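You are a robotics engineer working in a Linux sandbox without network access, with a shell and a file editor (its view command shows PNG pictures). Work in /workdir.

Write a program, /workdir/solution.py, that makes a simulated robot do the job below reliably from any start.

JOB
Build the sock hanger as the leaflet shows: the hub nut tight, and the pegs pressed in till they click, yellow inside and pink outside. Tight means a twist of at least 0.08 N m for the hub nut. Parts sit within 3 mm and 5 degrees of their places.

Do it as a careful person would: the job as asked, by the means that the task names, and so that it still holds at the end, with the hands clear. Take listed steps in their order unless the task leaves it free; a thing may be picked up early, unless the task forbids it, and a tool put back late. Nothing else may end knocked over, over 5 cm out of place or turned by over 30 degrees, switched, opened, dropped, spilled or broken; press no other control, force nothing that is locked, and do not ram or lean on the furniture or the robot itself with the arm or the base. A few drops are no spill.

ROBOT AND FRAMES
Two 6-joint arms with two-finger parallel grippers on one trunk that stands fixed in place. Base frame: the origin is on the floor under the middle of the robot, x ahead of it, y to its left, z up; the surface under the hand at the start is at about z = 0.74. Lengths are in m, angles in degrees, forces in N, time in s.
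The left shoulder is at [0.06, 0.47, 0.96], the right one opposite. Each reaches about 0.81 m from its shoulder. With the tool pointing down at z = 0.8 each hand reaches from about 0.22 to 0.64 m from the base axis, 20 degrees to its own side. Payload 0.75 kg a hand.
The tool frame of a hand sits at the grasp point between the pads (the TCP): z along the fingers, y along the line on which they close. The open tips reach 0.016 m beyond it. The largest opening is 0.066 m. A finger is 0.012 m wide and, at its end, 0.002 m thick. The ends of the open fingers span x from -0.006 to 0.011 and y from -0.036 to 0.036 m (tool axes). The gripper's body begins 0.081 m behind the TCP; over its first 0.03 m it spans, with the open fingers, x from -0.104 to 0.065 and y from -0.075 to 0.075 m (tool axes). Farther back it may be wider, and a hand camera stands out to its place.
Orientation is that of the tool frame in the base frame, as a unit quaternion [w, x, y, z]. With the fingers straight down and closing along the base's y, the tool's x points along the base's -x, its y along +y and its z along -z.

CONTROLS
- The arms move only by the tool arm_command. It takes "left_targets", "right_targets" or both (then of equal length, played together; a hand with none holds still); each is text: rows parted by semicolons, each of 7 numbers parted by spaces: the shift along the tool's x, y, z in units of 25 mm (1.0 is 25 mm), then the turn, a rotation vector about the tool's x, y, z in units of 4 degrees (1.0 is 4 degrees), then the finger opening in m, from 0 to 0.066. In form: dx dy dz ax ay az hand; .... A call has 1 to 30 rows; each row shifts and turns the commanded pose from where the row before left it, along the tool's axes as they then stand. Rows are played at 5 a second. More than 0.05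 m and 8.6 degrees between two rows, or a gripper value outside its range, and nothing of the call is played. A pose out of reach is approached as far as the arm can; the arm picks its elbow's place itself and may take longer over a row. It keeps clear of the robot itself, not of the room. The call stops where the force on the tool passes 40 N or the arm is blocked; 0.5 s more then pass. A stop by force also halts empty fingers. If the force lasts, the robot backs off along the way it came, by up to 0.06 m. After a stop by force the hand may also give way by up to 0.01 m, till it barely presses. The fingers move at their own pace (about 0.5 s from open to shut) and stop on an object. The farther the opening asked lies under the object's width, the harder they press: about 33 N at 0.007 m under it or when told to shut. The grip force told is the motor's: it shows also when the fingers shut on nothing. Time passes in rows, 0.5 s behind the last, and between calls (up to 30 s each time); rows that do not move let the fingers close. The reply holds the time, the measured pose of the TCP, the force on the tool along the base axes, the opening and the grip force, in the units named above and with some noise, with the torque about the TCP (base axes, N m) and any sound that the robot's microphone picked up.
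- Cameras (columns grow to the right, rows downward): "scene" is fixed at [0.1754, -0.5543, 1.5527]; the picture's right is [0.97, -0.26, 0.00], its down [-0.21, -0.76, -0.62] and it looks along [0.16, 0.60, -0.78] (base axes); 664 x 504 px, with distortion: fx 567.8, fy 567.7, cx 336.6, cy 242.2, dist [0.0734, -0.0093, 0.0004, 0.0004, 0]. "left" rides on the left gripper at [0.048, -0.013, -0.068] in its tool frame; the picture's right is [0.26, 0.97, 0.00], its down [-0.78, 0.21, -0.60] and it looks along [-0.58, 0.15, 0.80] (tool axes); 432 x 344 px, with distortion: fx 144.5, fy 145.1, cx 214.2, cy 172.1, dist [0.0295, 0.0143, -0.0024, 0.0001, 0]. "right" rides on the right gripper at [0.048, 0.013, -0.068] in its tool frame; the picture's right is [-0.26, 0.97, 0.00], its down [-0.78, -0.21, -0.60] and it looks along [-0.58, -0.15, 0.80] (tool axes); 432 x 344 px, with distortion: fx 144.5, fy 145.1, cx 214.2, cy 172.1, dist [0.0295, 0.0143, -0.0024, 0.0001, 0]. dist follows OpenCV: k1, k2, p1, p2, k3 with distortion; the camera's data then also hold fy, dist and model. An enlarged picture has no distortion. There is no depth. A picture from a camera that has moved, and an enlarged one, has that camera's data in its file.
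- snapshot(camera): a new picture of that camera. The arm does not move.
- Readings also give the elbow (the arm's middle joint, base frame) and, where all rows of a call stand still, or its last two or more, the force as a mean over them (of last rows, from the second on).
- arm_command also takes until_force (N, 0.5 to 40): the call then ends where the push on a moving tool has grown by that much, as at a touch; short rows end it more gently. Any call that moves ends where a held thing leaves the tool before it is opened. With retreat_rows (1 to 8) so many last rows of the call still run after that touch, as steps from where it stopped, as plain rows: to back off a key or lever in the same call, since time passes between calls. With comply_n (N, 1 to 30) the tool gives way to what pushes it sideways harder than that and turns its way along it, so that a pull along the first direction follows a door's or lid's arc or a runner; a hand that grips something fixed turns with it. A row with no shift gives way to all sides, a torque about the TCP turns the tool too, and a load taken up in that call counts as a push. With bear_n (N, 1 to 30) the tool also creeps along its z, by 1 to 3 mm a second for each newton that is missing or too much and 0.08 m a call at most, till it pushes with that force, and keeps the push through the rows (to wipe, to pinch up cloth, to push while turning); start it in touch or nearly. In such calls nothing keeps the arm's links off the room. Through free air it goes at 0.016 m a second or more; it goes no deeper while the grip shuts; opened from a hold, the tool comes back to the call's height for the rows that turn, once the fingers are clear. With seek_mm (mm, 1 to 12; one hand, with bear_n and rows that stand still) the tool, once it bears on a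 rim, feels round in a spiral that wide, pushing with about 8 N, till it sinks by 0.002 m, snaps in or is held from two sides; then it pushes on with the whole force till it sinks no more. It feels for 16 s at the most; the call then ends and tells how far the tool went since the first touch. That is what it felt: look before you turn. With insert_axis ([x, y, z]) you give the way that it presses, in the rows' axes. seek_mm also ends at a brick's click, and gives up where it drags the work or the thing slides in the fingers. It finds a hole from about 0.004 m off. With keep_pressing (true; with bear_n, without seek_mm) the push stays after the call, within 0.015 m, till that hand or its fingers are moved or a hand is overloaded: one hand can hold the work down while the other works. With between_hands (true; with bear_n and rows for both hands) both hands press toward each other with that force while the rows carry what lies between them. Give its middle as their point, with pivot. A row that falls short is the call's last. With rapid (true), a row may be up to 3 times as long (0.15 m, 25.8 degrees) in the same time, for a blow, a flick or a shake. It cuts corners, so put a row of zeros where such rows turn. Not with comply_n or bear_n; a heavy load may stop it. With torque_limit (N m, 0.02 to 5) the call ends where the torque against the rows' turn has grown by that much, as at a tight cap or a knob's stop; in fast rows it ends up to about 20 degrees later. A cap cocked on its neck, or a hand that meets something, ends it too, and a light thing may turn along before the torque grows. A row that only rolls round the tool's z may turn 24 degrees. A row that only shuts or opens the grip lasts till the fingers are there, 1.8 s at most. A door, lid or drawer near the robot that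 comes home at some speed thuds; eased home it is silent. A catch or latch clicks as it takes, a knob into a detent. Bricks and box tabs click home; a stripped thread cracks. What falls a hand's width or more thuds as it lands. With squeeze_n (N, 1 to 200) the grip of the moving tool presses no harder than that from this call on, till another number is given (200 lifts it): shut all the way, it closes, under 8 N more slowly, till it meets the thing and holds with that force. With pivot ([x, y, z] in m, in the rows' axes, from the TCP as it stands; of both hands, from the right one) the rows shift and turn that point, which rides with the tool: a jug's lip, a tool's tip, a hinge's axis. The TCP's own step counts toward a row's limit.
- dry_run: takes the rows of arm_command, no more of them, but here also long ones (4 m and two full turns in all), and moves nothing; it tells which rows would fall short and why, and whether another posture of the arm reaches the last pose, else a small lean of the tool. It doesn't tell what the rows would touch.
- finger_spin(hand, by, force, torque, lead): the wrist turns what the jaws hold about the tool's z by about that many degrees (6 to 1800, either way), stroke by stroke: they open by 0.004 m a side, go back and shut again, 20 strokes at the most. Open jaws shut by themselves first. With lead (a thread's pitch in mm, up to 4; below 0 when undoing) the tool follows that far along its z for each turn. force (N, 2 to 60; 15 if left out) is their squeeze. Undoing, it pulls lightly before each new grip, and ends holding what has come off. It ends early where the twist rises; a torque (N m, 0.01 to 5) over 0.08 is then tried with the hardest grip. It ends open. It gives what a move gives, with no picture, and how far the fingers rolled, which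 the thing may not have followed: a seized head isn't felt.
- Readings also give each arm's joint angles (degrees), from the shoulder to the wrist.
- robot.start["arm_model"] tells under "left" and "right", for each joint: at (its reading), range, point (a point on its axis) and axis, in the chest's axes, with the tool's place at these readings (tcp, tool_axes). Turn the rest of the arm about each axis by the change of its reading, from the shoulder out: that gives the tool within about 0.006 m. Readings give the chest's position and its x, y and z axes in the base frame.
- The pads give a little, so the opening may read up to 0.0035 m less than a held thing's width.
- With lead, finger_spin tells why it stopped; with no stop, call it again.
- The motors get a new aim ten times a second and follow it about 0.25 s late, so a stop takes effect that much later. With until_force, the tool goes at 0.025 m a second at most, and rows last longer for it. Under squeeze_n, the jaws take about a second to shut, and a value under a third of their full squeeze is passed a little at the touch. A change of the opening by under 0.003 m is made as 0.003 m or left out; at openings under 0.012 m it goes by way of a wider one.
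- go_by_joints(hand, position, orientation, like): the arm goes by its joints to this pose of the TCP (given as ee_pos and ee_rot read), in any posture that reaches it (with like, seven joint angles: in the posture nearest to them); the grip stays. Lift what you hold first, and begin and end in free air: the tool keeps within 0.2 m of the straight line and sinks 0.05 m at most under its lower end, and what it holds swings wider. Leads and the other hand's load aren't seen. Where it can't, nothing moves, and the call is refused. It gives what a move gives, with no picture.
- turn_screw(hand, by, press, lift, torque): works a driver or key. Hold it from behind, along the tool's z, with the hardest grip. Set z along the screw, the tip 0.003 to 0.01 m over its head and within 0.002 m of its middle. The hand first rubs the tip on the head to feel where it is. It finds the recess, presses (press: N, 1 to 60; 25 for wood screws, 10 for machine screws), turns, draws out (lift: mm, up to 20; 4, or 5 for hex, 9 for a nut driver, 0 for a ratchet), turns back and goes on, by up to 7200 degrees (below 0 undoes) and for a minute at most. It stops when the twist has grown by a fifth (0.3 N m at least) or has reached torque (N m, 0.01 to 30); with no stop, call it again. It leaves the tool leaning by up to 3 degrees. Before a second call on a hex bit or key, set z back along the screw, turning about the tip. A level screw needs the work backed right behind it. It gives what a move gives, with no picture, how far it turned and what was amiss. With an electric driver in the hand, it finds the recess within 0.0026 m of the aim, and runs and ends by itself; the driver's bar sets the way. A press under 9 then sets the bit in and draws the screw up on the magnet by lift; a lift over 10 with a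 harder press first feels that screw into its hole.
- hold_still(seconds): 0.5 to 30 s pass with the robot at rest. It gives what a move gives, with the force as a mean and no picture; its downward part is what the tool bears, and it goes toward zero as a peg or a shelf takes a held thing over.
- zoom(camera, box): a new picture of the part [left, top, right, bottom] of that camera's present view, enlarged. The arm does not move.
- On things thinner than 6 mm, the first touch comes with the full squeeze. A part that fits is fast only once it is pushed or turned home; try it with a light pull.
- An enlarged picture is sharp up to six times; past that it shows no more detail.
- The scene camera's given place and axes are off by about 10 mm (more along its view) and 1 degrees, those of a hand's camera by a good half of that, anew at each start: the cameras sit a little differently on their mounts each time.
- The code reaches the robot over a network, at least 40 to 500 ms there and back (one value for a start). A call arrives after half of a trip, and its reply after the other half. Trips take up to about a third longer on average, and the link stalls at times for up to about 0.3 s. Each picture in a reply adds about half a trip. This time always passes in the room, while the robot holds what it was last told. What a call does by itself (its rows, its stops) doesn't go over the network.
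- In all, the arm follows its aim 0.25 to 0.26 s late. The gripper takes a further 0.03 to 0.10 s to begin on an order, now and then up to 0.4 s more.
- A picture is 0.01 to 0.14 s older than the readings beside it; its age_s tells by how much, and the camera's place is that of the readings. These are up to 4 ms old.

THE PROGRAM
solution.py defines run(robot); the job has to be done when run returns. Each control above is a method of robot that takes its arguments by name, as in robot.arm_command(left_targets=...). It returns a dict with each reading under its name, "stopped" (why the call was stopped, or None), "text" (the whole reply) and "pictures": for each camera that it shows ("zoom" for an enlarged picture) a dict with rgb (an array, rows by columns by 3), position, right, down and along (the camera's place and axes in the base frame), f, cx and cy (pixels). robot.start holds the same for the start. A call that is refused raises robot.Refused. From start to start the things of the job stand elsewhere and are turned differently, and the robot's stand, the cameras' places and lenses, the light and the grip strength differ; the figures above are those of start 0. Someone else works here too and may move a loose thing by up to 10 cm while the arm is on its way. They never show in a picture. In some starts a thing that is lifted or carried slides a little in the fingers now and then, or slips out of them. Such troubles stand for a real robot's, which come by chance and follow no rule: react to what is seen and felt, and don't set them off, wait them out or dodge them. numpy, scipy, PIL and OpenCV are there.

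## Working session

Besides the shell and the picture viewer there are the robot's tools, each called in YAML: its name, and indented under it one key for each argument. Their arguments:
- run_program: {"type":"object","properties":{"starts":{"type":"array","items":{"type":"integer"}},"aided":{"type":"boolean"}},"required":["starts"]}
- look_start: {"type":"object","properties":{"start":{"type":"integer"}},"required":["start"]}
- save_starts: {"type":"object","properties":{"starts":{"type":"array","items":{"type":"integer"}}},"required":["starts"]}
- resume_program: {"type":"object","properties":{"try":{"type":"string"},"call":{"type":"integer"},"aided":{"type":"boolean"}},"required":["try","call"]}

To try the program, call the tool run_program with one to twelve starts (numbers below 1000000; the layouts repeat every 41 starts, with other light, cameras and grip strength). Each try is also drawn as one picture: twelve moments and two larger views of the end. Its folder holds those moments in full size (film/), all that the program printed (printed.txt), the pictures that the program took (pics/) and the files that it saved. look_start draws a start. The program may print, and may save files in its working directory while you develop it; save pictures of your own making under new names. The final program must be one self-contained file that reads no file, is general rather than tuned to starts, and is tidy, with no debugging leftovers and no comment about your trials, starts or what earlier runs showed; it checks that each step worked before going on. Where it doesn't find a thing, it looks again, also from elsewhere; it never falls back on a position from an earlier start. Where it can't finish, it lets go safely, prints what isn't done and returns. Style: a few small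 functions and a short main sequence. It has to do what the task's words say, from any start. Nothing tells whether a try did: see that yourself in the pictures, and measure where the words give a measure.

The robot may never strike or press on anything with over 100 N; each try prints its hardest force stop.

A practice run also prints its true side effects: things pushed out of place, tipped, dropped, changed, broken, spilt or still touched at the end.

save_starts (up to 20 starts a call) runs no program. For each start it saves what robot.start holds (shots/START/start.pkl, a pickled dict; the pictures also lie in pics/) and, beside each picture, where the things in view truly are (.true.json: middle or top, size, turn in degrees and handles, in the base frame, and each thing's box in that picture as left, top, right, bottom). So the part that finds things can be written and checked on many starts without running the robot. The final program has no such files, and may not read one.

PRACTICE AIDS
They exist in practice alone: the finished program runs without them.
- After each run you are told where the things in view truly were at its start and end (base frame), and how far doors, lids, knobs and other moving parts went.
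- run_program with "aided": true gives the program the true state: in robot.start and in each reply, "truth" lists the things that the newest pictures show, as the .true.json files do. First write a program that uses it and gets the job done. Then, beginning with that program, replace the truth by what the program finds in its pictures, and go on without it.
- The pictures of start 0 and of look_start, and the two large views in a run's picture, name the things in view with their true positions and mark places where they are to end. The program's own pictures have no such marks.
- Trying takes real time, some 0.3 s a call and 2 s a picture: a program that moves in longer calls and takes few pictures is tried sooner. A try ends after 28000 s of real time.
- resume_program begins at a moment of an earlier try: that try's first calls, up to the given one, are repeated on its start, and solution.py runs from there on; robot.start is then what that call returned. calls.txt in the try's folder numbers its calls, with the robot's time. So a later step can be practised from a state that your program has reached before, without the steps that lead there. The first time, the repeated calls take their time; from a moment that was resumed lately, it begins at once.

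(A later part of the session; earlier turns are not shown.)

```bash
cd /workdir; cat src/e_table.py src/f_handling.py
```

```text
# ---------------------------------------------------------------- the table

CELL = 5
GRID = np.stack(np.meshgrid(np.arange(150, 850, CELL), np.arange(-600, 700, CELL), [TABLE + 8], indexing='ij'), -1)[:, :, 0]


def smoothed(mask, operation, diameter):
    disc = cv2.getStructuringElement(cv2.MORPH_ELLIPSE, (diameter // CELL | 1,) * 2)
    return cv2.morphologyEx(np.pad(mask, 15).astype(np.uint8), operation, disc)[15:-15, 15:-15] > 0


def regions(mask):
    count, labels = cv2.connectedComponents(mask.astype(np.uint8))
    return [labels == k for k in range(1, count)]


def cheapest(cost):
    return GRID[np.unravel_index(cost.argmin(), cost.shape)]


def cell_of(T):
    return tuple(((T[:2, 3] - GRID[0, 0, :2]) / CELL).round().astype(int).clip(0, np.array(GRID.shape[:2]) - 1))


class Table:
    """The two hands and what they know of the table: its free top, the patches of colour on it, and the things."""

    def __init__(self, robot):
        self.hands = self.left, self.right = Hand(robot, 'left'), Hand(robot, 'right')
        self.hanger, self.board, self.nut = Hanger(), Board(), Nut()
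        self.patches, self.wood, self.room = [], {}, None

    def park(self, hand):
        rest = pose(290, 450 * hand.sign, 1000, 180)
        if norm((hand.at() - rest)[:3, 3]) > 50:
            hand.travel(rest, 150)

    def use(self, hand):
        for other in self.hands:
            if other is not hand:
                self.park(other)
        return hand

    def survey(self, hands, shift=0):
        """Charts the table from three places a hand."""
        self.patches = []
        for hand in hands:
            self.wood[hand] = np.zeros(GRID.shape[:2], bool)
            self.use(hand).gap = 0 if hand.held else 66
            for x, y, lean in ((320, 260, -14), (350, 210, 10), (400, 170, 30)):
                hand.travel(pose(x, (y + shift) * hand.sign, 1030, 180 - 15 * hand.sign, (0, -lean, 0)))
                self.wood[hand] |= self.chart(hand.look())

    def chart(self, picture):
        """Notes the patches of colour that lie on the table top, and returns where bare wood shows."""
        wood = smoothed(picture.sample(~np.any(list(picture.masks.values()), 0), GRID) > .5, cv2.MORPH_OPEN, 15)
        top = smoothed(wood, cv2.MORPH_CLOSE, 125)
        for colour, height in (('white', 0), ('teal', 0), ('peg', 45)):
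            coloured = picture.sample(picture.masks[colour], GRID + (0, 0, height)) > .5
            self.patches += [(colour, GRID[region]) for region in regions(top & coloured) if region.sum() > 30]
        return wood

    def cells(self, colour):
        """The patches of this colour, but for the drawings on the leaflet."""
        return [cells for c, cells in self.patches if c == colour and np.median(self.left.leaflet.query(cells[:, :2])[0]) > 5]

    def find_leaflet(self, top):
        """Tells the hands where the leaflet stands: it makes the largest notch in the far side of the table top."""
        top = binary_fill_holes(max(regions(top), key=np.sum)).astype(np.uint8)
        notches = cv2.fillConvexPoly(top.copy(), cv2.convexHull(cv2.findNonZero(top)), 1) - top
        notches = smoothed(notches * (GRID[..., 0] > STAND + 200), cv2.MORPH_OPEN, 35)
        leaflet = max(regions(notches), key=np.sum, default=notches)
        for hand in self.hands:
            hand.leaflet = cKDTree(np.vstack([GRID[leaflet][:, :2], (9e3, 0)]))
        return leaflet

    def measure_room(self):
        """How far each cell is from the leaflet, the robot's stand and the sides of the area that the parts lie in."""
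        wood = np.any(list(self.wood.values()), 0)
        parts = np.vstack([self.plate(), self.hanger.outline(), self.nut.outline()])
        leaflet = self.find_leaflet(wood | (gap_to(GRID, parts) < 12))
        parts = np.vstack([parts, self.loose_arms()])
        low, high = parts.min(0) - 55, parts.max(0) + 55
        top = smoothed(wood, cv2.MORPH_CLOSE, 125) & (GRID[..., :2] > low[:2]).all(2) & (GRID[..., 1] < high[1])
        self.room = gap_to(GRID, GRID[leaflet | ~top & (gap_to(GRID, parts) > 15)])

    def pegs(self, but=None):
        things = [thing for thing in (self.board, self.hanger) if thing is not but]
        return np.reshape([thing.where(peg)[:3, 3] for thing in things for peg in thing.pegs()], (-1, 3))

    def plate(self):
        return carried(self.board.pose, [(x, y, 0) for x in range(-72, 73, 12) for y in range(-91, 92, 13)])

    def loose_arms(self):
        """The teal cells that do not belong to the hanger."""
        patches = [cells[gap_to(cells, self.hanger.spokes()) > 26] for cells in self.cells('teal')]
        return np.vstack([cells for cells in patches if len(cells) > 30] + [NOTHING])

    def clutter(self, thing):
        """Points of all that is in the way of this thing, but for the loose arms."""
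        loose = [self.hanger] + [self.nut] * (self.hanger.handle.shape is not NUT)
        return np.vstack([self.plate()] + [other.outline() for other in loose if other is not thing])

    def headroom(self, thing, start, goal):
        """How high the thing has to be carried on its way."""
        radius = thing.radius()
        corners = np.array([T[:3, 3] for T in self.left.skirt(start, goal, max(90, radius))])
        way = np.linspace(corners[:-1], corners[1:], 30).reshape(-1, 3)
        if gap_to(way, self.pegs(thing)).min() < max(radius + 12, 120) or way[:, 0].min() - radius < STAND - 85:
            return 115
        return 48 if gap_to(way, np.vstack([self.clutter(thing), self.loose_arms()])).min() < radius + 5 else 14

    def crowding(self, thing, radius):
        """For each cell: the cost of having less room than this round the thing."""
        room = np.minimum(self.room, gap_to(GRID, self.clutter(thing)))
        return 3 * (radius - room).clip(0) + .1 * (radius + 30 - room).clip(0)

    def spots(self, thing, cost, beside=NOTHING):
        """For many turns of the thing: the cheapest place, with its cost, at which it and the points beside it lie clear."""
        arms, outline, spots = self.loose_arms(), thing.outline(), []
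        if isinstance(thing, Arm):
            arms = arms[gap_to(arms, outline) > 25]
        outline = np.vstack([carried(inv(thing.pose), outline), beside])
        gap = gap_to(GRID, np.vstack([self.clutter(thing), arms]))
        touching = (20 * (20 - gap).clip(0) + (40 - gap).clip(0)).astype(np.float32)
        for turn in turns(10):
            footprint = np.zeros((71, 71), np.uint8)
            footprint[tuple((carried(turn, outline)[:, :2].T / CELL + 35.5).astype(int))] = 1
            total = cost + cv2.dilate(touching, footprint)
            spots.append((total.min(), pose(*cheapest(total)[:2], thing.pose[2, 3]) @ turn))
        return spots

    def candidates(self, thing):
        """The places of the patches that may be the thing, the most likely first."""
        patches = self.cells(thing.colour)
        if thing is self.board and patches:
            patches = [np.vstack(patches)] + patches
        if thing is self.nut:
            patches = [cells for cells in patches if gap_to(cells, self.hanger.outline()).mean() > 22]
        patches.sort(key=lambda cells: abs(np.log(len(cells) * CELL ** 2 / thing.area)))
        return [pose(*np.median(cells, 0)[:2], TABLE) for cells in patches]

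    def inspect(self, thing, place, hand=None):
        """Goes to look for the thing round this place."""
        if hand is None or hand.distance(place[:3, 3]) > 760:
            hand = min(self.hands, key=lambda hand: hand.distance(place[:3, 3]))
        before, thing.pose = thing.pose, place
        self.use(hand).gap = 0 if hand.held else 66
        for _ in range(3):
            place = thing.pose
            hand.travel(hand.viewpoint(place, 150 + 8 * min(len(thing.parts) - 1, 8)))
            found = thing.search(hand)
            if norm((thing.pose - place)[:2, 3]) < 45:
                break
        thing.pose, thing.seen_by = (thing.pose, hand) if found else (before, None)
        return found

    def find(self, thing, hand=None, afresh=False):
        """Makes sure of the thing's place, as this hand sees it, and clears the way for that hand."""
        if afresh or not thing.seen_by or hand not in (thing.seen_by, None):
            self.locate(thing, hand)
        if hand:
            self.use(hand)

    def locate(self, thing, hand):
        """Looks where the thing was last, then wherever a fresh survey suggests."""
        if thing.pose is not None and self.inspect(thing, thing.pose, hand):
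            return
        for shift in (0, -70, 70):
            if thing.pose is not None or shift:
                self.survey(self.hands, shift)
            tried = NOTHING
            for place in self.candidates(thing):
                if len(tried) < 4 and gap_to(place[:3, 3], tried) > 50:
                    tried = np.vstack([tried, place[:3, 3]])
                    if self.inspect(thing, place, hand):
                        return
        raise Trouble(f'the {thing.name} is not to be seen')


# ---------------------------------------------------------------- handling

# How a kind of part is taken: the fingers' opening before and after, the height that clears it, the grips,
# the leans that may be added to them, and the force with which it is pressed in.
Hold = namedtuple('Hold', 'opening width hover grips leans push', defaults=((0,), 0))
Plan = namedtuple('Plan', 'hand start grip goal')

AROUND, FLIPS, CLICK = range(0, 360, 20), turns(180), 36
LEANS = (0, 8, 16, 24, 32, 40, 46, -10, -20, -30, -40)
PITCHES = [pose(lean=(0, pitch, 0)) for pitch in (0, 7, -7, 14, -14, 21, -21, 28, -28, 35, -35, 42, -42)]
ARM_GRIPS = [pose(x, 0, 3.5, yaw) for x in (38, 75) for yaw in (180, 0)]
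HOLDS = {**{shape: Hold(30, 14.7 if roll % 180 else 10.9, 22, ARM_GRIPS, LEANS) for shape, roll in ROLLS.items()},
         HUB: Hold(30, 10.2, 20, [pose(0, 0, 19.5, yaw) for yaw in AROUND], LEANS),
         NUT: Hold(49, 29.7, 20, [pose(0, 0, 9, yaw) for yaw in AROUND], LEANS),
         **{peg: Hold(30, 10.9, 60, [pose(0, 0, 10, 180) @ pitch for pitch in PITCHES], push=28) for peg in PEGS.values()}}
TOPS = {**dict.fromkeys(ROLLS, [(x, 0, 15.5) for x in (0, 55, 110)]), HUB: ring(37, 15.6, n=6), NUT: ring(27, 4, n=8)}


def effort(hand, T, opening, pegs):
    """0 for an easy pose of the hand, more for an awkward one, and infinite if it is out of reach or collides."""
    stretch, body = hand.stretch(T), carried(T, BODY)
    if stretch > 592 or body[:, 2].min() < TABLE + 15:
        return np.inf
    jaws = carried(T, np.vstack([finger(side * opening / 2, (0, 25, 50, 75)) for side in (1., -1.)]))
    body_gap, jaws_gap = (gap_to(points[points[:, 2] < TABLE + 84], pegs).min(initial=99) for points in (body, jaws))
    leaflet_gap = hand.leaflet.query(body[:, :2] - np.outer(body[:, 2] - TABLE, (LEAFLET_SLOPE, 0)))[0].min()
    if body_gap < 22 or jaws_gap < 5 or leaflet_gap < 10 or jaws[:, 0].min() < STAND - 80:
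        return np.inf
    roll, cramped = abs(hand.roll(T)), max(0, STAND - 40 - jaws[:, 0].min(), 240 - hand.distance(T[:3, 3]))
    tight = max(0, 16 - jaws_gap, 30 - body_gap, 20 - leaflet_gap)
    return max(0, stretch - 552) ** 2 / 25 + 3 * max(0, roll - 165) + roll / 100 + 2 * (cramped + tight)


def plan(table, hands, hold, starts, goals, limits=(999, 999), moved=None):
    """The easiest way to take a part at one of the starts and move it to one of the goals, each given with its cost.

    The limits are those of the effort at both ends. The plan's grip is the hand's pose in the part's frame.
    """
    def reachable(hand, T):
        key = hand, *six(T).round()
        if key not in verdicts and len(verdicts) < 80:
            verdicts[key] = table.use(hand).can_reach(T, hold.opening)
        return verdicts.get(key)

    options, verdicts, pegs = [], {}, (table.pegs(), table.pegs(moved))
    for hand, (i, start), grip, lean in itertools.product(hands, enumerate(starts), hold.grips, hold.leans):
        T = hand.leaned(start @ grip @ pose(z=6), lean) @ pose(z=-6)
        T, aslant = raised(T, hold.opening / 2 * abs(T[2, 1])), abs(T[2, 1])
        first = effort(hand, T, hold.opening, pegs[0]) if aslant * max(40, hold.opening + hold.width) < 16 else np.inf
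        if moved and moved.hinders(carried(T, [(0, side * (hold.opening / 2 + 2), 0) for side in (1, -1)])):
            first += 26
        for k, (cost, goal) in enumerate(goals if first < limits[0] else ()):
            last = effort(hand, goal @ inv(start) @ T, hold.opening, pegs[1])
            if last < limits[1]:
                options.append((cost + first + last + 60 * aslant + norm(lean_of(T)), Plan(hand, i, inv(start) @ T, k)))
    for _, choice in sorted(options, key=lambda option: option[0]):
        hand, goal = choice.hand, goals[choice.goal][1] @ choice.grip
        if reachable(hand, starts[choice.start] @ choice.grip) and reachable(hand, hand.strained(hold.push, goal)):
            return choice
    return None


def hover(hand, thing, part, grip, height):
    """Comes down on the grip, which is given in the part's frame, and looks twice on the way."""
    def goal(height):
        return raised(thing.upright(part) @ grip, height)

    hand.travel(goal(height + 35))
    if thing.refit(hand, hand.look(thing.outline(45, part)), 20, give=thing.give):
        hand.land(goal(height))
        if thing.focus(hand, hand.look(thing.outline(30, part)), part, 6):
            return hand.land(goal(0), rise=height)
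    raise Trouble(f'the {thing.name} is not where it was')


def approach(hand, thing, part, grip):
    """Brings the open fingers down round the part and shuts them."""
    hold = HOLDS[part.shape]
    hand.gap = hold.opening
    hover(hand, thing, part, grip, hold.hover)
    hand.grip(0)
    if abs(hand.width() - hold.width) > 3.5:
        hand.let_go(hold.hover + 20)
        raise Trouble(f'the fingers missed the {thing.name}')


def take(hand, thing, part, grip, height):
    approach(hand, thing, part, grip)
    hand.held = Part(part.shape, inv(grip), GRIPPED)
    hand.origin, hand.span, thing.seen_by = thing.upright(part), thing.radius(), None
    hand.held.place = inv(hand.at()) @ hand.origin
    hand.lift(height)
    check_held(hand)


def check_held(hand):
    if abs(hand.width() - HOLDS[hand.held.shape].width) > 3.5:
        hand.held = None
        raise Trouble('a part slipped out of the fingers')


def set_down(hand, goal, height):
    """Carries the held part at this height and lowers it till it meets the table."""
    goal = goal @ inv(hand.held.home)
    hand.travel(raised(goal, min(height, 25)), goal[2, 3] + height - TABLE)
    check_held(hand)
    for depth in range(0, 21, 4):
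        hand.move(raised(goal, -depth), step=4)
        if hand.at()[2, 3] > goal[2, 3] - depth + 3:
            return


def put(hand, goal, height=100):
    set_down(hand, pose(*goal[:2, 3], hand.origin[2, 3], yaw_of(goal)), height)
    hand.let_go(40)


def drag(table, hands, thing, part):
    """Slides a thing that cannot be gripped to an easier place, with the tips of the shut fingers pressed on its top."""
    away = norm(GRID - thing.pose[:3, 3], axis=2)
    cost = np.minimum(*(hand.toil(GRID, 35) for hand in table.hands)) + table.crowding(thing, 45) + 4 * (away - 70).clip(0)
    spots = [spot for _, spot in table.spots(thing, 3 * cost)]
    spot = min(spots, key=lambda spot: abs(wrap(yaw_of(spot) - yaw_of(thing.pose))))
    shift, start = pose(*(spot - thing.pose)[:2, 3]), thing.where(part)
    hold = Hold(0, 0, 22, [pose(*top, yaw) for top in TOPS[part.shape] for yaw in range(0, 360, 30)], LEANS)
    choice = plan(table, hands, hold, [start], [(0, shift @ start)], moved=thing)
    if not choice:
        raise Trouble(f'the {thing.name} is out of reach')
    hand = choice.hand
    table.find(thing, hand)
    hand.gap = 0
    hover(hand, thing, part, choice.grip, hold.hover)
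    hand.press(hand.load() + 6)
    hand.move(shift @ hand.at(), step=5)
    hand.lift(40)
    thing.pose, thing.seen_by = shift @ thing.pose, None


def bring(table, thing, part, spots):
    """Moves the thing to one of the spots or, if neither hand can, between the hands, from where the other one can."""
    free = [hand for hand in table.hands if not hand.held]
    between = np.maximum(*(hand.toil(GRID) for hand in table.hands)) + table.crowding(thing, thing.radius())
    for spots in (spots, table.spots(thing, between)):
        goals = [(cost, spot @ part.place) for cost, spot in spots if cost < min(cost for cost, _ in spots) + 40]
        choice = plan(table, free, HOLDS[part.shape], [thing.where(part)], goals, (35, 60), thing)
        if choice:
            table.find(thing, choice.hand)
            goal = goals[choice.goal][1]
            height = table.headroom(thing, thing.pose, goal)
            take(choice.hand, thing, part, choice.grip, min(height, 45))
            put(choice.hand, goal, height)
            thing.pose = goal @ inv(part.place)
            return
    drag(table, free, thing, part)


def compare(hand, hanger, part):
    """The held part's offset from its seat, from one picture of both."""
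    check_held(hand)
    toward = pose(*hanger.where(part)[:3, 3], yaw_of(hand.at()))
    picture = hand.look(np.vstack([carried(toward, box(-45, 75, 55, 0, 20)), carried(hand.at() @ hand.held.place, part.shape.middle)]))
    hand.find_held(picture)
    if not (hanger.focus(hand, picture, part) and hanger.match > .62 or hanger.focus(hand, picture, part, 12)):
        raise Trouble('the hanger is not where it was')
    return six(inv(hanger.where(part)) @ hand.at() @ hand.held.place)[:3]


def insert(hand, hanger, part, contact, clear=125):
    """Lowers the held part till it has entered its seat, which it first meets at the height of contact."""
    def goal(height):
        return raised(level(hanger.where(part)), contact + height) @ inv(hand.held.place)

    for shift in [(0, 0, 0)] * 2 + list(ring(1, 0, n=4)):
        hand.travel(goal(45), clear)
        check_held(hand)
        picture = hand.look(hanger.outline(30))
        if not (hanger.refit(hand, picture, 25, give=FREE) or hanger.focus(hand, picture, part, 25)):
            raise Trouble('the hanger is not where it was')
        compare(hand, hanger, part)
        hand.land(goal(12))
        compare(hand, hanger, part)
        hand.land(pose(*shift) @ goal(-4), rise=22)
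        offset = compare(hand, hanger, part)
        for sunk, aside in ((2.5, 2), (2, 1.2), (2, 1.2)):
            if offset[2] > contact - sunk and norm(offset[:2]) < aside:
                hand.press(hand.load() + 4)
                offset = compare(hand, hanger, part)
        if offset[2] < contact - 2 and norm(offset[:2]) < 3.5:
            return offset[2]
        if part.shape.colour in PEGS and norm(offset[:2]) < 4.5:
            hand.press(CLICK)  # A peg that has entered unseen would lift the hanger.
            if hand.clicked:
                return 0
        hand.lift(14)
    raise Trouble('a part does not go into its seat')


def leave(table, hand, part):
    """Lets go of the held part, and counts it to the hanger unless a fresh look shows its seat empty."""
    hanger = table.hanger
    hand.let_go(HOLDS[part.shape].hover + 20)
    hanger.parts.append(part)
    table.find(hanger, hand, afresh=True)
    if part.match < .3 and not part.fast:
        hanger.parts.remove(part)
        raise Trouble('a part did not stay in its seat')
```

```bash
cd /workdir; cat src/g_job.py; cat src/z_debug.py | head -80; cat build.sh
```

```text
# ---------------------------------------------------------------- the job

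TIPPED = 52


def persist(step, table, *arguments, tries=8):
    """Repeats a step that runs into trouble, until so many tries have added no part to the hanger."""
    setbacks = []
    while True:
        try:
            if setbacks:
                start_over(table)
            return step(table, *arguments)
        except Trouble as trouble:
            setbacks.append(len(table.hanger.parts))
            if setbacks.count(setbacks[-1]) == tries:
                raise
            print(f'{trouble}; trying again')


def start_over(table):
    """Doubts all places, and puts back what is held unless it is a peg."""
    for thing in (table.hanger, table.board, table.nut):
        thing.seen_by = None
    for hand in table.hands:
        if hand.held:
            hand.lift(50)
            if hand.held.shape.colour not in PEGS:
                put(hand, hand.origin)


def look_round(table):
    """Finds the cameras' places, the hands' tilt, the parts and the free room."""
    for hand in table.hands:
        table.use(hand).find_fingers()
    table.survey(table.hands[::-1])
    table.find(table.hanger, table.left)
    table.find(table.board, table.right)
    table.survey(table.hands[::-1])
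    table.find(table.nut)
    table.measure_room()


def place_hub(table):
    """Brings the hub to where the left hand reaches all its pins and the arms have room."""
    def roll(T):
        return max(abs(hand.roll(T @ seat @ ARM_GRIPS[0])) for seat in hanger.free_seats())

    hand, hanger = table.left, table.hanger
    for moves in range(4):
        table.find(hanger, hand if hand.distance(hanger.pose[:3, 3]) < 600 else None)
        table.survey([hand])
        cost = 2 * hand.toil(GRID, 65) + table.crowding(hanger, 160)
        spots = table.spots(hanger, cost + .1 * (160 - gap_to(GRID, table.loose_arms())).clip(0))
        spots = [spot for spot in spots if roll(spot[1]) < 160]
        gain = cost[cell_of(hanger.pose)] - cost[cell_of(min(spots, key=lambda spot: spot[0])[1])]
        if moves == 3 or (gain < (90 if hanger.arms or moves else 50) and roll(hanger.pose) < 168):
            return
        bring(table, hanger, hanger.handle, spots)


def fetch(table, thing, grips, goals):
    """Takes the thing with the left hand from straight above, after bringing it nearer if need be.

    Returns the number of the goal that this grip suits best.
    """
    hand, part = table.left, thing.parts[0]
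    for _ in range(5):
        hold = HOLDS[part.shape]._replace(grips=grips, leans=[0])
        choice = plan(table, [hand], hold, [thing.where(part)], goals, (25, 999), thing)
        if choice:
            table.find(thing, hand)
            take(hand, thing, part, choice.grip, 45)
            return choice.goal
        cost = 2 * hand.toil(GRID, 35) + table.crowding(thing, 65) + .05 * norm(GRID - thing.pose[:3, 3], axis=2)
        bring(table, thing, part, [spot for spot in table.spots(thing, cost) if abs(hand.roll(spot[1])) > 40])
        table.find(thing, hand)
    raise Trouble(f'the {thing.name} does not get within reach')


def find_arm(table):
    """A loose arm: first those that lie in the hanger's way, then those that are easiest to reach."""
    arm = Arm(table.hanger)
    for shift in (0, -70, 70):
        if shift:
            table.survey(table.hands[::-1], shift)
        cells = table.loose_arms()
        for _ in range(10):
            if len(cells):
                cost = norm(cells[:, :2] - table.hanger.pose[:2, 3], axis=1).clip(0, 170) + 20 * (45 - gap_to(cells, arm.seated)).clip(0)
                cost += .05 * table.left.distance(cells) + .5 * (STAND + 40 - cells[:, 0]).clip(0)
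                around = norm(cells - cells[cost.argmin()], axis=1) < 70
                if table.inspect(arm, pose(*cells[around].mean(0)[:2], TABLE), table.left):
                    return arm
                cells = cells[~around]
    raise Trouble('no loose arm is to be seen')


def roll_over(table, arm):
    """Stands an arm that lies on its side or back on an edge, and wipes it off the fingers: it tips a quarter turn."""
    hand, part, side = table.left, arm.parts[0], arm.parts[0].shape
    way = -np.sign(ROLLS[side])
    under_hand = np.array([(x, -y * way, 0) for x in range(-85, 86, 10) for y in range(0, 151, 10)])
    cost = (abs(hand.distance(GRID) - 560) - 60).clip(0) + (STAND + 130 - GRID[..., 0]).clip(0) + table.crowding(arm, 70)
    spots = [(cost, spot) for cost, spot in table.spots(arm, cost, under_hand)
             if abs(wrap(yaw_of(spot) + 90 * way - hand.bearing(spot))) < 65]
    goals = [(cost, spot @ part.home @ pose(z=9, lean=(TIPPED * way, 0, 0))) for cost, spot in spots]
    goal = goals[fetch(table, arm, [raised(grip, 5.5) for grip in ARM_GRIPS], goals)][1]
    if part.shape is not side:
        raise Trouble('the arm lies otherwise than it seemed')
    set_down(hand, goal, 115)
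    hand.unload()
    hand.grip(hand.width() + 5)
    hand.held = None
    hand.move(pose(*30 * goal[:2, 2]) @ hand.at(), step=2)
    hand.lift(60)


def seat_arm(table):
    hand, hanger = table.left, table.hanger
    place_hub(table)
    arm, others, seats = find_arm(table), table.loose_arms(), hanger.free_seats()
    if arm.parts[0].shape is ARM:
        others = others[gap_to(others, carried(arm.where(arm.parts[0]), SPINE)) > 30]
        goals = [(5 * max(0, 40 - gap_to(carried(hanger.pose @ seat, SPINE), others).min()), hanger.pose @ seat) for seat in seats]
        part = Part(ARM, seats[fetch(table, arm, ARM_GRIPS[:1], goals)], SWINGS)
    else:
        roll_over(table, arm)
    if arm.parts[0].shape is not ARM:
        raise Trouble('an arm was not lying on its feet')
    height = insert(hand, hanger, part, 10.2, 8 + table.headroom(arm, arm.pose, hanger.pose))
    hand.move(raised(hand.at(), -1.5 - height), step=2.5)
    if compare(hand, hanger, part)[2] > 2.5:
        raise Trouble('the arm does not go down on its pin')
    leave(table, hand, part)


def seat_arms(table):
    while table.hanger.free_seats():
        seat_arm(table)


def screw(hand, angle, force, **options):
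    """Turns the held nut clockwise while pressing on it. False if the turn was stopped."""
    n = int(np.ceil(angle / 22.5))
    return hand.play([np.zeros(6)] * 4 + [np.r_[np.zeros(5), angle / n]] * n, bear_n=force, **options)


def start_nut(table):
    """Sets the nut on the post, where its thread catches."""
    hand, hanger = table.left, table.hanger
    if hanger.handle.shape is NUT:
        return
    table.find(hanger, hand)
    table.find(table.nut)
    table.patches = []
    grips = [grip @ ON_AXIS for grip in HOLDS[NUT].grips]
    fetch(table, table.nut, grips, [(0, hanger.pose @ pose(0, 0, NUT_HOME, yaw)) for yaw in AROUND])
    yaw = hand.bearing(hanger.pose) + 180 - yaw_of(hanger.pose @ inv(hand.held.home))
    part = Part(NUT, pose(0, 0, NUT_HOME, yaw), SCREWED)
    clear = 8 + table.headroom(table.nut, table.nut.pose, hanger.pose)
    part.place = raised(part.home, insert(hand, hanger, part, 13.7, clear))
    screw(hand, 150, 8)
    leave(table, hand, part)


def tighten_nut(table):
    """Screws the nut down until the hanger, pressed hard on the table, turns along with it."""
    hand, hanger = table.left, table.hanger
    nut = hanger.handle
    for _ in range(16):
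        table.find(hanger, hand)
        yaw = hand.bearing(hanger.pose) + 180 + 150 - yaw_of(hanger.where(nut))
        approach(hand, hanger, nut, pose(yaw=yaw) @ HOLDS[NUT].grips[0] @ ON_AXIS)
        before, height = yaw_of(hanger.pose), nut.place[2, 3] - NUT_HOME
        turned = screw(hand, 300, 14, torque_limit=.12)
        hand.let_go(30)
        table.find(hanger, hand, afresh=True)
        if height < 1.2 and (not turned or abs(wrap(yaw_of(hanger.pose) - before)) > 25):
            nut.give, nut.place = None, nut.home
            return
    raise Trouble('the nut does not get tight')


def choose_site(table):
    """The hand that is to set most of the pegs, and the place near it where the hanger can be turned round."""
    options = []
    for hand in table.hands:
        cost = 3 * table.crowding(table.hanger, 160) + 3 * (table.left.distance(GRID) - 630).clip(0)
        cost += 2 * np.minimum(*(either.toil(GRID) for either in table.hands))
        cost += .5 * hand.toil(GRID, 110) + 3 * (hand.distance(GRID) - 630).clip(0)
        options.append((cost.min() + 5 * max(0, hand.distance(table.pegs()).max() - 600), hand, cheapest(cost)))
    return min(options, key=lambda option: option[0])[1:]


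def turn_hanger(table, hand, site, colour, starts, hold):
    """Sets the hanger down at the site, turned so that pegs taken at these starts get easily into its empty holes."""
    def holes(spot):
        return [spot @ arm.home @ HOLES[colour] for arm in hanger.free_arms(colour)]

    def cost(spot):
        pegs = np.vstack([table.pegs(hanger), carried(spot @ inv(hanger.pose), table.pegs(table.board))])
        taking = [min(effort(hand, start @ grip, hold.opening, pegs) for start in starts) + norm(lean_of(grip)) / 2
                  for grip in hold.grips]
        setting = [[effort(hand, hand.strained(10, hole @ grip), hold.opening, pegs) for grip in hold.grips] for hole in holes(spot)]
        totals = np.add(taking, setting).min(1)
        return 2 * totals.clip(0, 40).sum() + min(totals.min(), 200)

    def works(spot):
        before, hanger.pose = hanger.pose, spot
        choice = plan(table, [hand], hold, starts, [(0, hole) for hole in holes(spot)])
        hanger.pose = before
        return bool(choice)

    hanger = table.hanger
    spots = [pose(*site[:2], hanger.pose[2, 3]) @ turn for turn in turns(10)]
    spots = sorted((spot for spot in spots if norm(six(inv(hanger.pose) @ spot)[[0, 1, 5]]) > 20), key=cost)[:18]
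    bring(table, hanger, hanger.handle, [(cost(spot) + 200 * (not works(spot)), spot) for spot in spots])


def swivel_peg(table, main, peg):
    """The other hand turns a far peg in its slot, so that the main hand can reach it by leaning along its length."""
    board, hand, hold = table.board, next(hand for hand in table.hands if hand is not main), HOLDS[peg.shape]
    start, grips = level(board.where(peg)), [flip @ grip for flip in FLIPS for grip in hold.grips]
    turn = pose(yaw=wrap(main.bearing(start) + 20 - yaw_of(start), 180))
    choice = plan(table, [hand], hold._replace(grips=grips, push=0), [start], [(0, start @ turn)], (20, 20))
    if choice and abs(yaw_of(turn)) > 10:
        table.find(board, hand)
        approach(hand, board, peg, choice.grip)
        hand.move(hand.at() @ inv(choice.grip) @ turn @ choice.grip)
        hand.let_go(80)
        peg.home, peg.place = peg.home @ turn, peg.place @ turn
        table.find(board, main)


def fetch_peg(table, main, site, colour):
    """Takes a peg of this colour with a grip that suits one of the empty holes. Returns the hand that holds it."""
    hanger, board, hold = table.hanger, table.board, HOLDS[PEGS[colour]]
    if not board.pegs([colour]):
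        raise Trouble(f'no {colour} peg is left in the board')
    for limit in (0, 40, 80, 999):
        table.find(hanger)
        table.find(board)
        pegs = [(peg, flip) for peg in board.pegs([colour]) for flip in FLIPS]
        starts = [level(board.where(peg)) @ flip for peg, flip in pegs]
        goals = [(0, hanger.where(arm) @ HOLES[colour]) for arm in hanger.free_arms(colour)]
        choice = (plan(table, table.hands, hold._replace(grips=hold.grips[:7]), starts, goals, (20, 20))
                  or plan(table, [main], hold, starts, goals, (999, limit)))
        if choice:
            hand, (peg, flip) = choice.hand, pegs[choice.start]
            table.find(hanger, hand)
            table.find(board, hand)
            peg.home, peg.place = peg.home @ flip, peg.place @ flip
            take(hand, board, peg, choice.grip, 85)
            board.parts.remove(peg)
            board.seen_by = hand
            return hand
        stretches = [min(main.stretch(start @ grip) for grip in hold.grips) for start in starts]
        if limit == 0 and min(stretches) > 575:
            swivel_peg(table, main, pegs[np.argmin(stretches)][0])
        else:
            turn_hanger(table, main, site, colour, starts, hold)
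    raise Trouble(f'no {colour} peg and hole are within reach')


def set_peg(table, main, site, colour):
    hanger = table.hanger
    hand = next((hand for hand in table.hands if hand.held), None) or fetch_peg(table, main, site, colour)
    parts = [Part(PEGS[colour], HOLES[colour], SNAPPED, arm) for arm in hanger.free_arms(colour)]
    hold = HOLDS[PEGS[colour]]._replace(grips=[inv(hand.held.home)])
    table.find(hanger, hand)
    start = hand.at() @ hand.held.home
    choice = plan(table, [hand], hold, [start], [(0, hanger.where(part)) for part in parts])
    if not choice:
        turn_hanger(table, hand, site, colour, [start], hold)
        raise Trouble(f'no hole for the {colour} peg is within reach')
    part, hand.clicked = parts[choice.goal], False
    insert(hand, hanger, part, 9.8)
    for _ in range(3):
        hand.press(CLICK)
        part.fast = hand.clicked or compare(hand, hanger, part)[2] < 1
        if part.fast:
            break
        hand.unload()
    leave(table, hand, part)


def set_pegs(table, main, site, colour):
    while table.hanger.free_arms(colour):
        set_peg(table, main, site, colour)


def place_hanger(table):
    """Brings the hanger to where the left hand reaches the ends of all its arms."""
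    hanger = table.hanger
    cost = table.left.toil(GRID, 140) + table.crowding(hanger, 160)
    for _ in range(3):
        table.find(hanger)
        if cost[cell_of(hanger.pose)] > cost.min() + 30:
            bring(table, hanger, hanger.handle, table.spots(hanger, cost))


def nudge(table, arm, angle):
    """Turns an arm by nearly closing the fingers round the place to which its pink peg is to come."""
    hanger, start = table.hanger, table.hanger.where(arm)
    grips = [pose(yaw=angle) @ raised(HOLES['pink'], 16) @ flip @ pitch for flip in FLIPS for pitch in PITCHES]
    choice = plan(table, table.hands, Hold(60, 14, 50, grips), [start], [(0, start)])
    if not choice:
        raise Trouble('an arm that has swung aside is out of reach')
    hand = choice.hand
    table.find(hanger, hand)
    hand.gap = 60
    hover(hand, hanger, arm, choice.grip, 50)
    hand.grip(14)
    hand.grip(36)
    hand.lift(70)
    table.find(hanger, hand, afresh=True)


def align_arms(table):
    """Brings each arm that has swung aside back to the middle of its slot. A push that falls short is made longer."""
    hanger, beyond = table.hanger, np.full(6, .8)
    place_hanger(table)
    table.find(hanger, table.left)
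    for pushes in range(28):
        swings = hanger.swings()
        k = abs(swings).argmax()
        if abs(swings[k]) < .85 + pushes / 50:
            return
        nudge(table, hanger.arms[k], np.clip(-swings[k] - np.sign(swings[k]) * beyond[k], -9, 9))
        if abs(swings[k]) < 5:
            beyond[k] = np.clip(beyond[k] + .7 * np.sign(swings[k]) * hanger.swings()[k], 0, 3)
    raise Trouble('the arms do not stay in line')


def check_pegs(table):
    loose = [peg for peg in table.hanger.pegs() if not peg.fast or peg.match < .2]
    if loose:
        raise Trouble(f'{len(loose)} of the pegs did not click or do not show in their holes')


def withdraw(table):
    for hand in table.hands:
        try:
            if hand.held:
                hand.lift(50)
                put(hand, hand.origin)
            table.park(hand)
        except Trouble as trouble:
            print(f'The {hand.side} hand did not withdraw: {trouble}.')


def run(robot):
    table = Table(robot)
    try:
        persist(look_round, table, tries=2)
        persist(seat_arms, table)
        persist(start_nut, table)
        persist(tighten_nut, table)
        hand, site = choose_site(table)
        persist(set_pegs, table, hand, site, 'yellow')
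        persist(set_pegs, table, hand, site, 'pink')
        persist(align_arms, table, tries=2)
        check_pegs(table)
    except Trouble as trouble:
        print(f'Not finished: {trouble}.')
    withdraw(table)


# ================================================================ development only
import pickle, time
np.set_printoptions(precision=1, suppress=True, linewidth=220)
FILM = []
def draw(picture, items, tag=''):
    im = picture.rgb.copy(); view = inv(picture.eye); items = [(m, view @ T, c) for m, T, c in items]
    for k, (m, T, c) in enumerate(items):
        X = carried(T, m.points[m.visible(T, [(a, b) for j, (a, b, _) in enumerate(items) if j != k])])
        for u in picture.pixels(X[X[:, 2] > 10]): cv2.circle(im, tuple(int(round(a * 16)) for a in u.clip(-2e3, 2e3)), 10, c, -1, cv2.LINE_AA, 4)
    im = cv2.resize(im, (432, 344)); cv2.putText(im, '%d %s' % (len(FILM), tag), (3, 14), 0, .5, (0, 0, 255), 1); FILM.append(cv2.imencode('.jpg', im, [1, 92])[1])
def savefilm():
    for k in range(0, len(FILM), 20):
        o = [cv2.imdecode(a, 1) for a in FILM[k:k + 20]]; o += [o[0] * 0] * (-len(o) % 4); cv2.imwrite('f%02d.jpg' % (k // 20), np.vstack([np.hstack(o[i:i + 4]) for i in range(0, len(o), 4)])[:, :, ::-1])
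_pinit = Picture.__init__
def _p(self, data, eye, wood): _pinit(self, data, eye, wood); self.rgb = data['rgb']; self.data = data
Picture.__init__ = _p
_fit = fit
def fit(picture, parts, guesses, blockers=(), *a, **kw):
    T, q = _fit(picture, parts, guesses, blockers, *a, **kw)
    draw(picture, [(p.shape, T @ p.in_model(), (255, 0, 0)) for p in parts] + [(m, P, (0, 0, 255)) for m, P in blockers], 'q%.2f t%.0f' % (q, Hand.reply['clock']))
    return T, q
PICS = []
_look = Hand.zoom
def _lk(self, points):
    p = _look(self, points); d = p.data
    PICS.append(dict(d, rgb=cv2.imencode('.jpg', d['rgb'], [1, 95])[1], eye=p.eye, at=self.at(), gap=self.width(), side=self.side, wood=self.wood, frame=len(FILM), truth=truth(), clock=Hand.reply['clock']))
    T = frame(Rotation.from_quat(np.roll(self.read('ee_rot'), -1)).as_matrix(), 1000 * self.read('ee_pos'))
    e = carried(inv(T), 1000 * np.array(d['position'])) - [48, -13 * self.sign, -68]
    e = e - self.__dict__.setdefault("e0", e)
    if norm(e) > 2.5: print('   MOVING', len(FILM), e)
    return p
Hand.zoom = _lk
_play = Hand.play
def _pl(self, rows, **kw):
    ok = _play(self, rows, **kw)
    extra = [l for l in Hand.reply['text'].split('\n') if not l.startswith(('left_', 'right_', 'clock', 'chest', 'left joints', 'right joints', 'truth', 'stops so'))]
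    if extra: print('   >>', Hand.reply['clock'], extra)
    return ok
Hand.play = _pl
def state(h, tag=''):
    print(tag, 't', Hand.reply['clock'], 'at', h.at()[:3, 3], 'yaw %.1f' % yaw_of(h.at()), lean_of(h.at())[:2], 'F', h.read('contact_force'), 'M', h.read('ft_torque') * 100, 'gap %.1f' % h.width())
def truth(name=''):
    return [(t['name'], np.array(t['centre']) * 1000, t['yaw'], t['tilt']) for t in Hand.reply.get('truth') or [] if name in t['name']]
_run = run
class Capped(Exception): pass
CAP = globals().get('CAP', 5200)
class Counted:
    def __init__(s, robot): s.__dict__['r'] = robot
    def __setattr__(s, k, v): setattr(s.r, k, v)
    def __getattr__(s, k):
        v = getattr(s.r, k)
        if k in ('start', 'Refused'): return v
        def g(**kw):
            NCALL[0] += 1
            if Hand.reply and Hand.reply['clock'] > CAP: raise Capped
            return v(**kw)
        return g
def run(robot):
    import sys, io
    t = time.process_time(); robot = Counted(robot); out, sys.stdout = sys.stdout, open('log.txt', 'w')
    if 'left' not in robot.start.get('pictures', {}) or 'right' not in robot.start.get('pictures', {}):
        a, b = robot.snapshot(camera='left'), robot.snapshot(camera='right'); robot.start = {**robot.start, **b, 'pictures': {**a['pictures'], **b['pictures']}}
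    try: _run(robot)
    except Capped: print('CAPPED')
    finally:
        savefilm(); pickle.dump(PICS, open('pics.pkl', 'wb')); pickle.dump(STATES, open('states.pkl', 'wb'))
        if truth('hanger'): pickle.dump(Hand.reply['truth'], open('truth.pkl', 'wb'))
        print('cpu %.0f' % (time.process_time() - t), 'frames', len(FILM), 'pictures', len(PICS)); sys.stdout.close(); sys.stdout = out
        print(''.join([l for l in open('log.txt') if not l.startswith((' ', '==', 'tilts'))][-12:]))
#!/bin/sh
# usage: build.sh [experiment]   (no argument: the final program)
if [ -z "$1" ]; then cat src/[a-y]_*.py > solution.py; else cat src/[a-y]_*.py $1 src/z_debug.py > solution.py; fi
```

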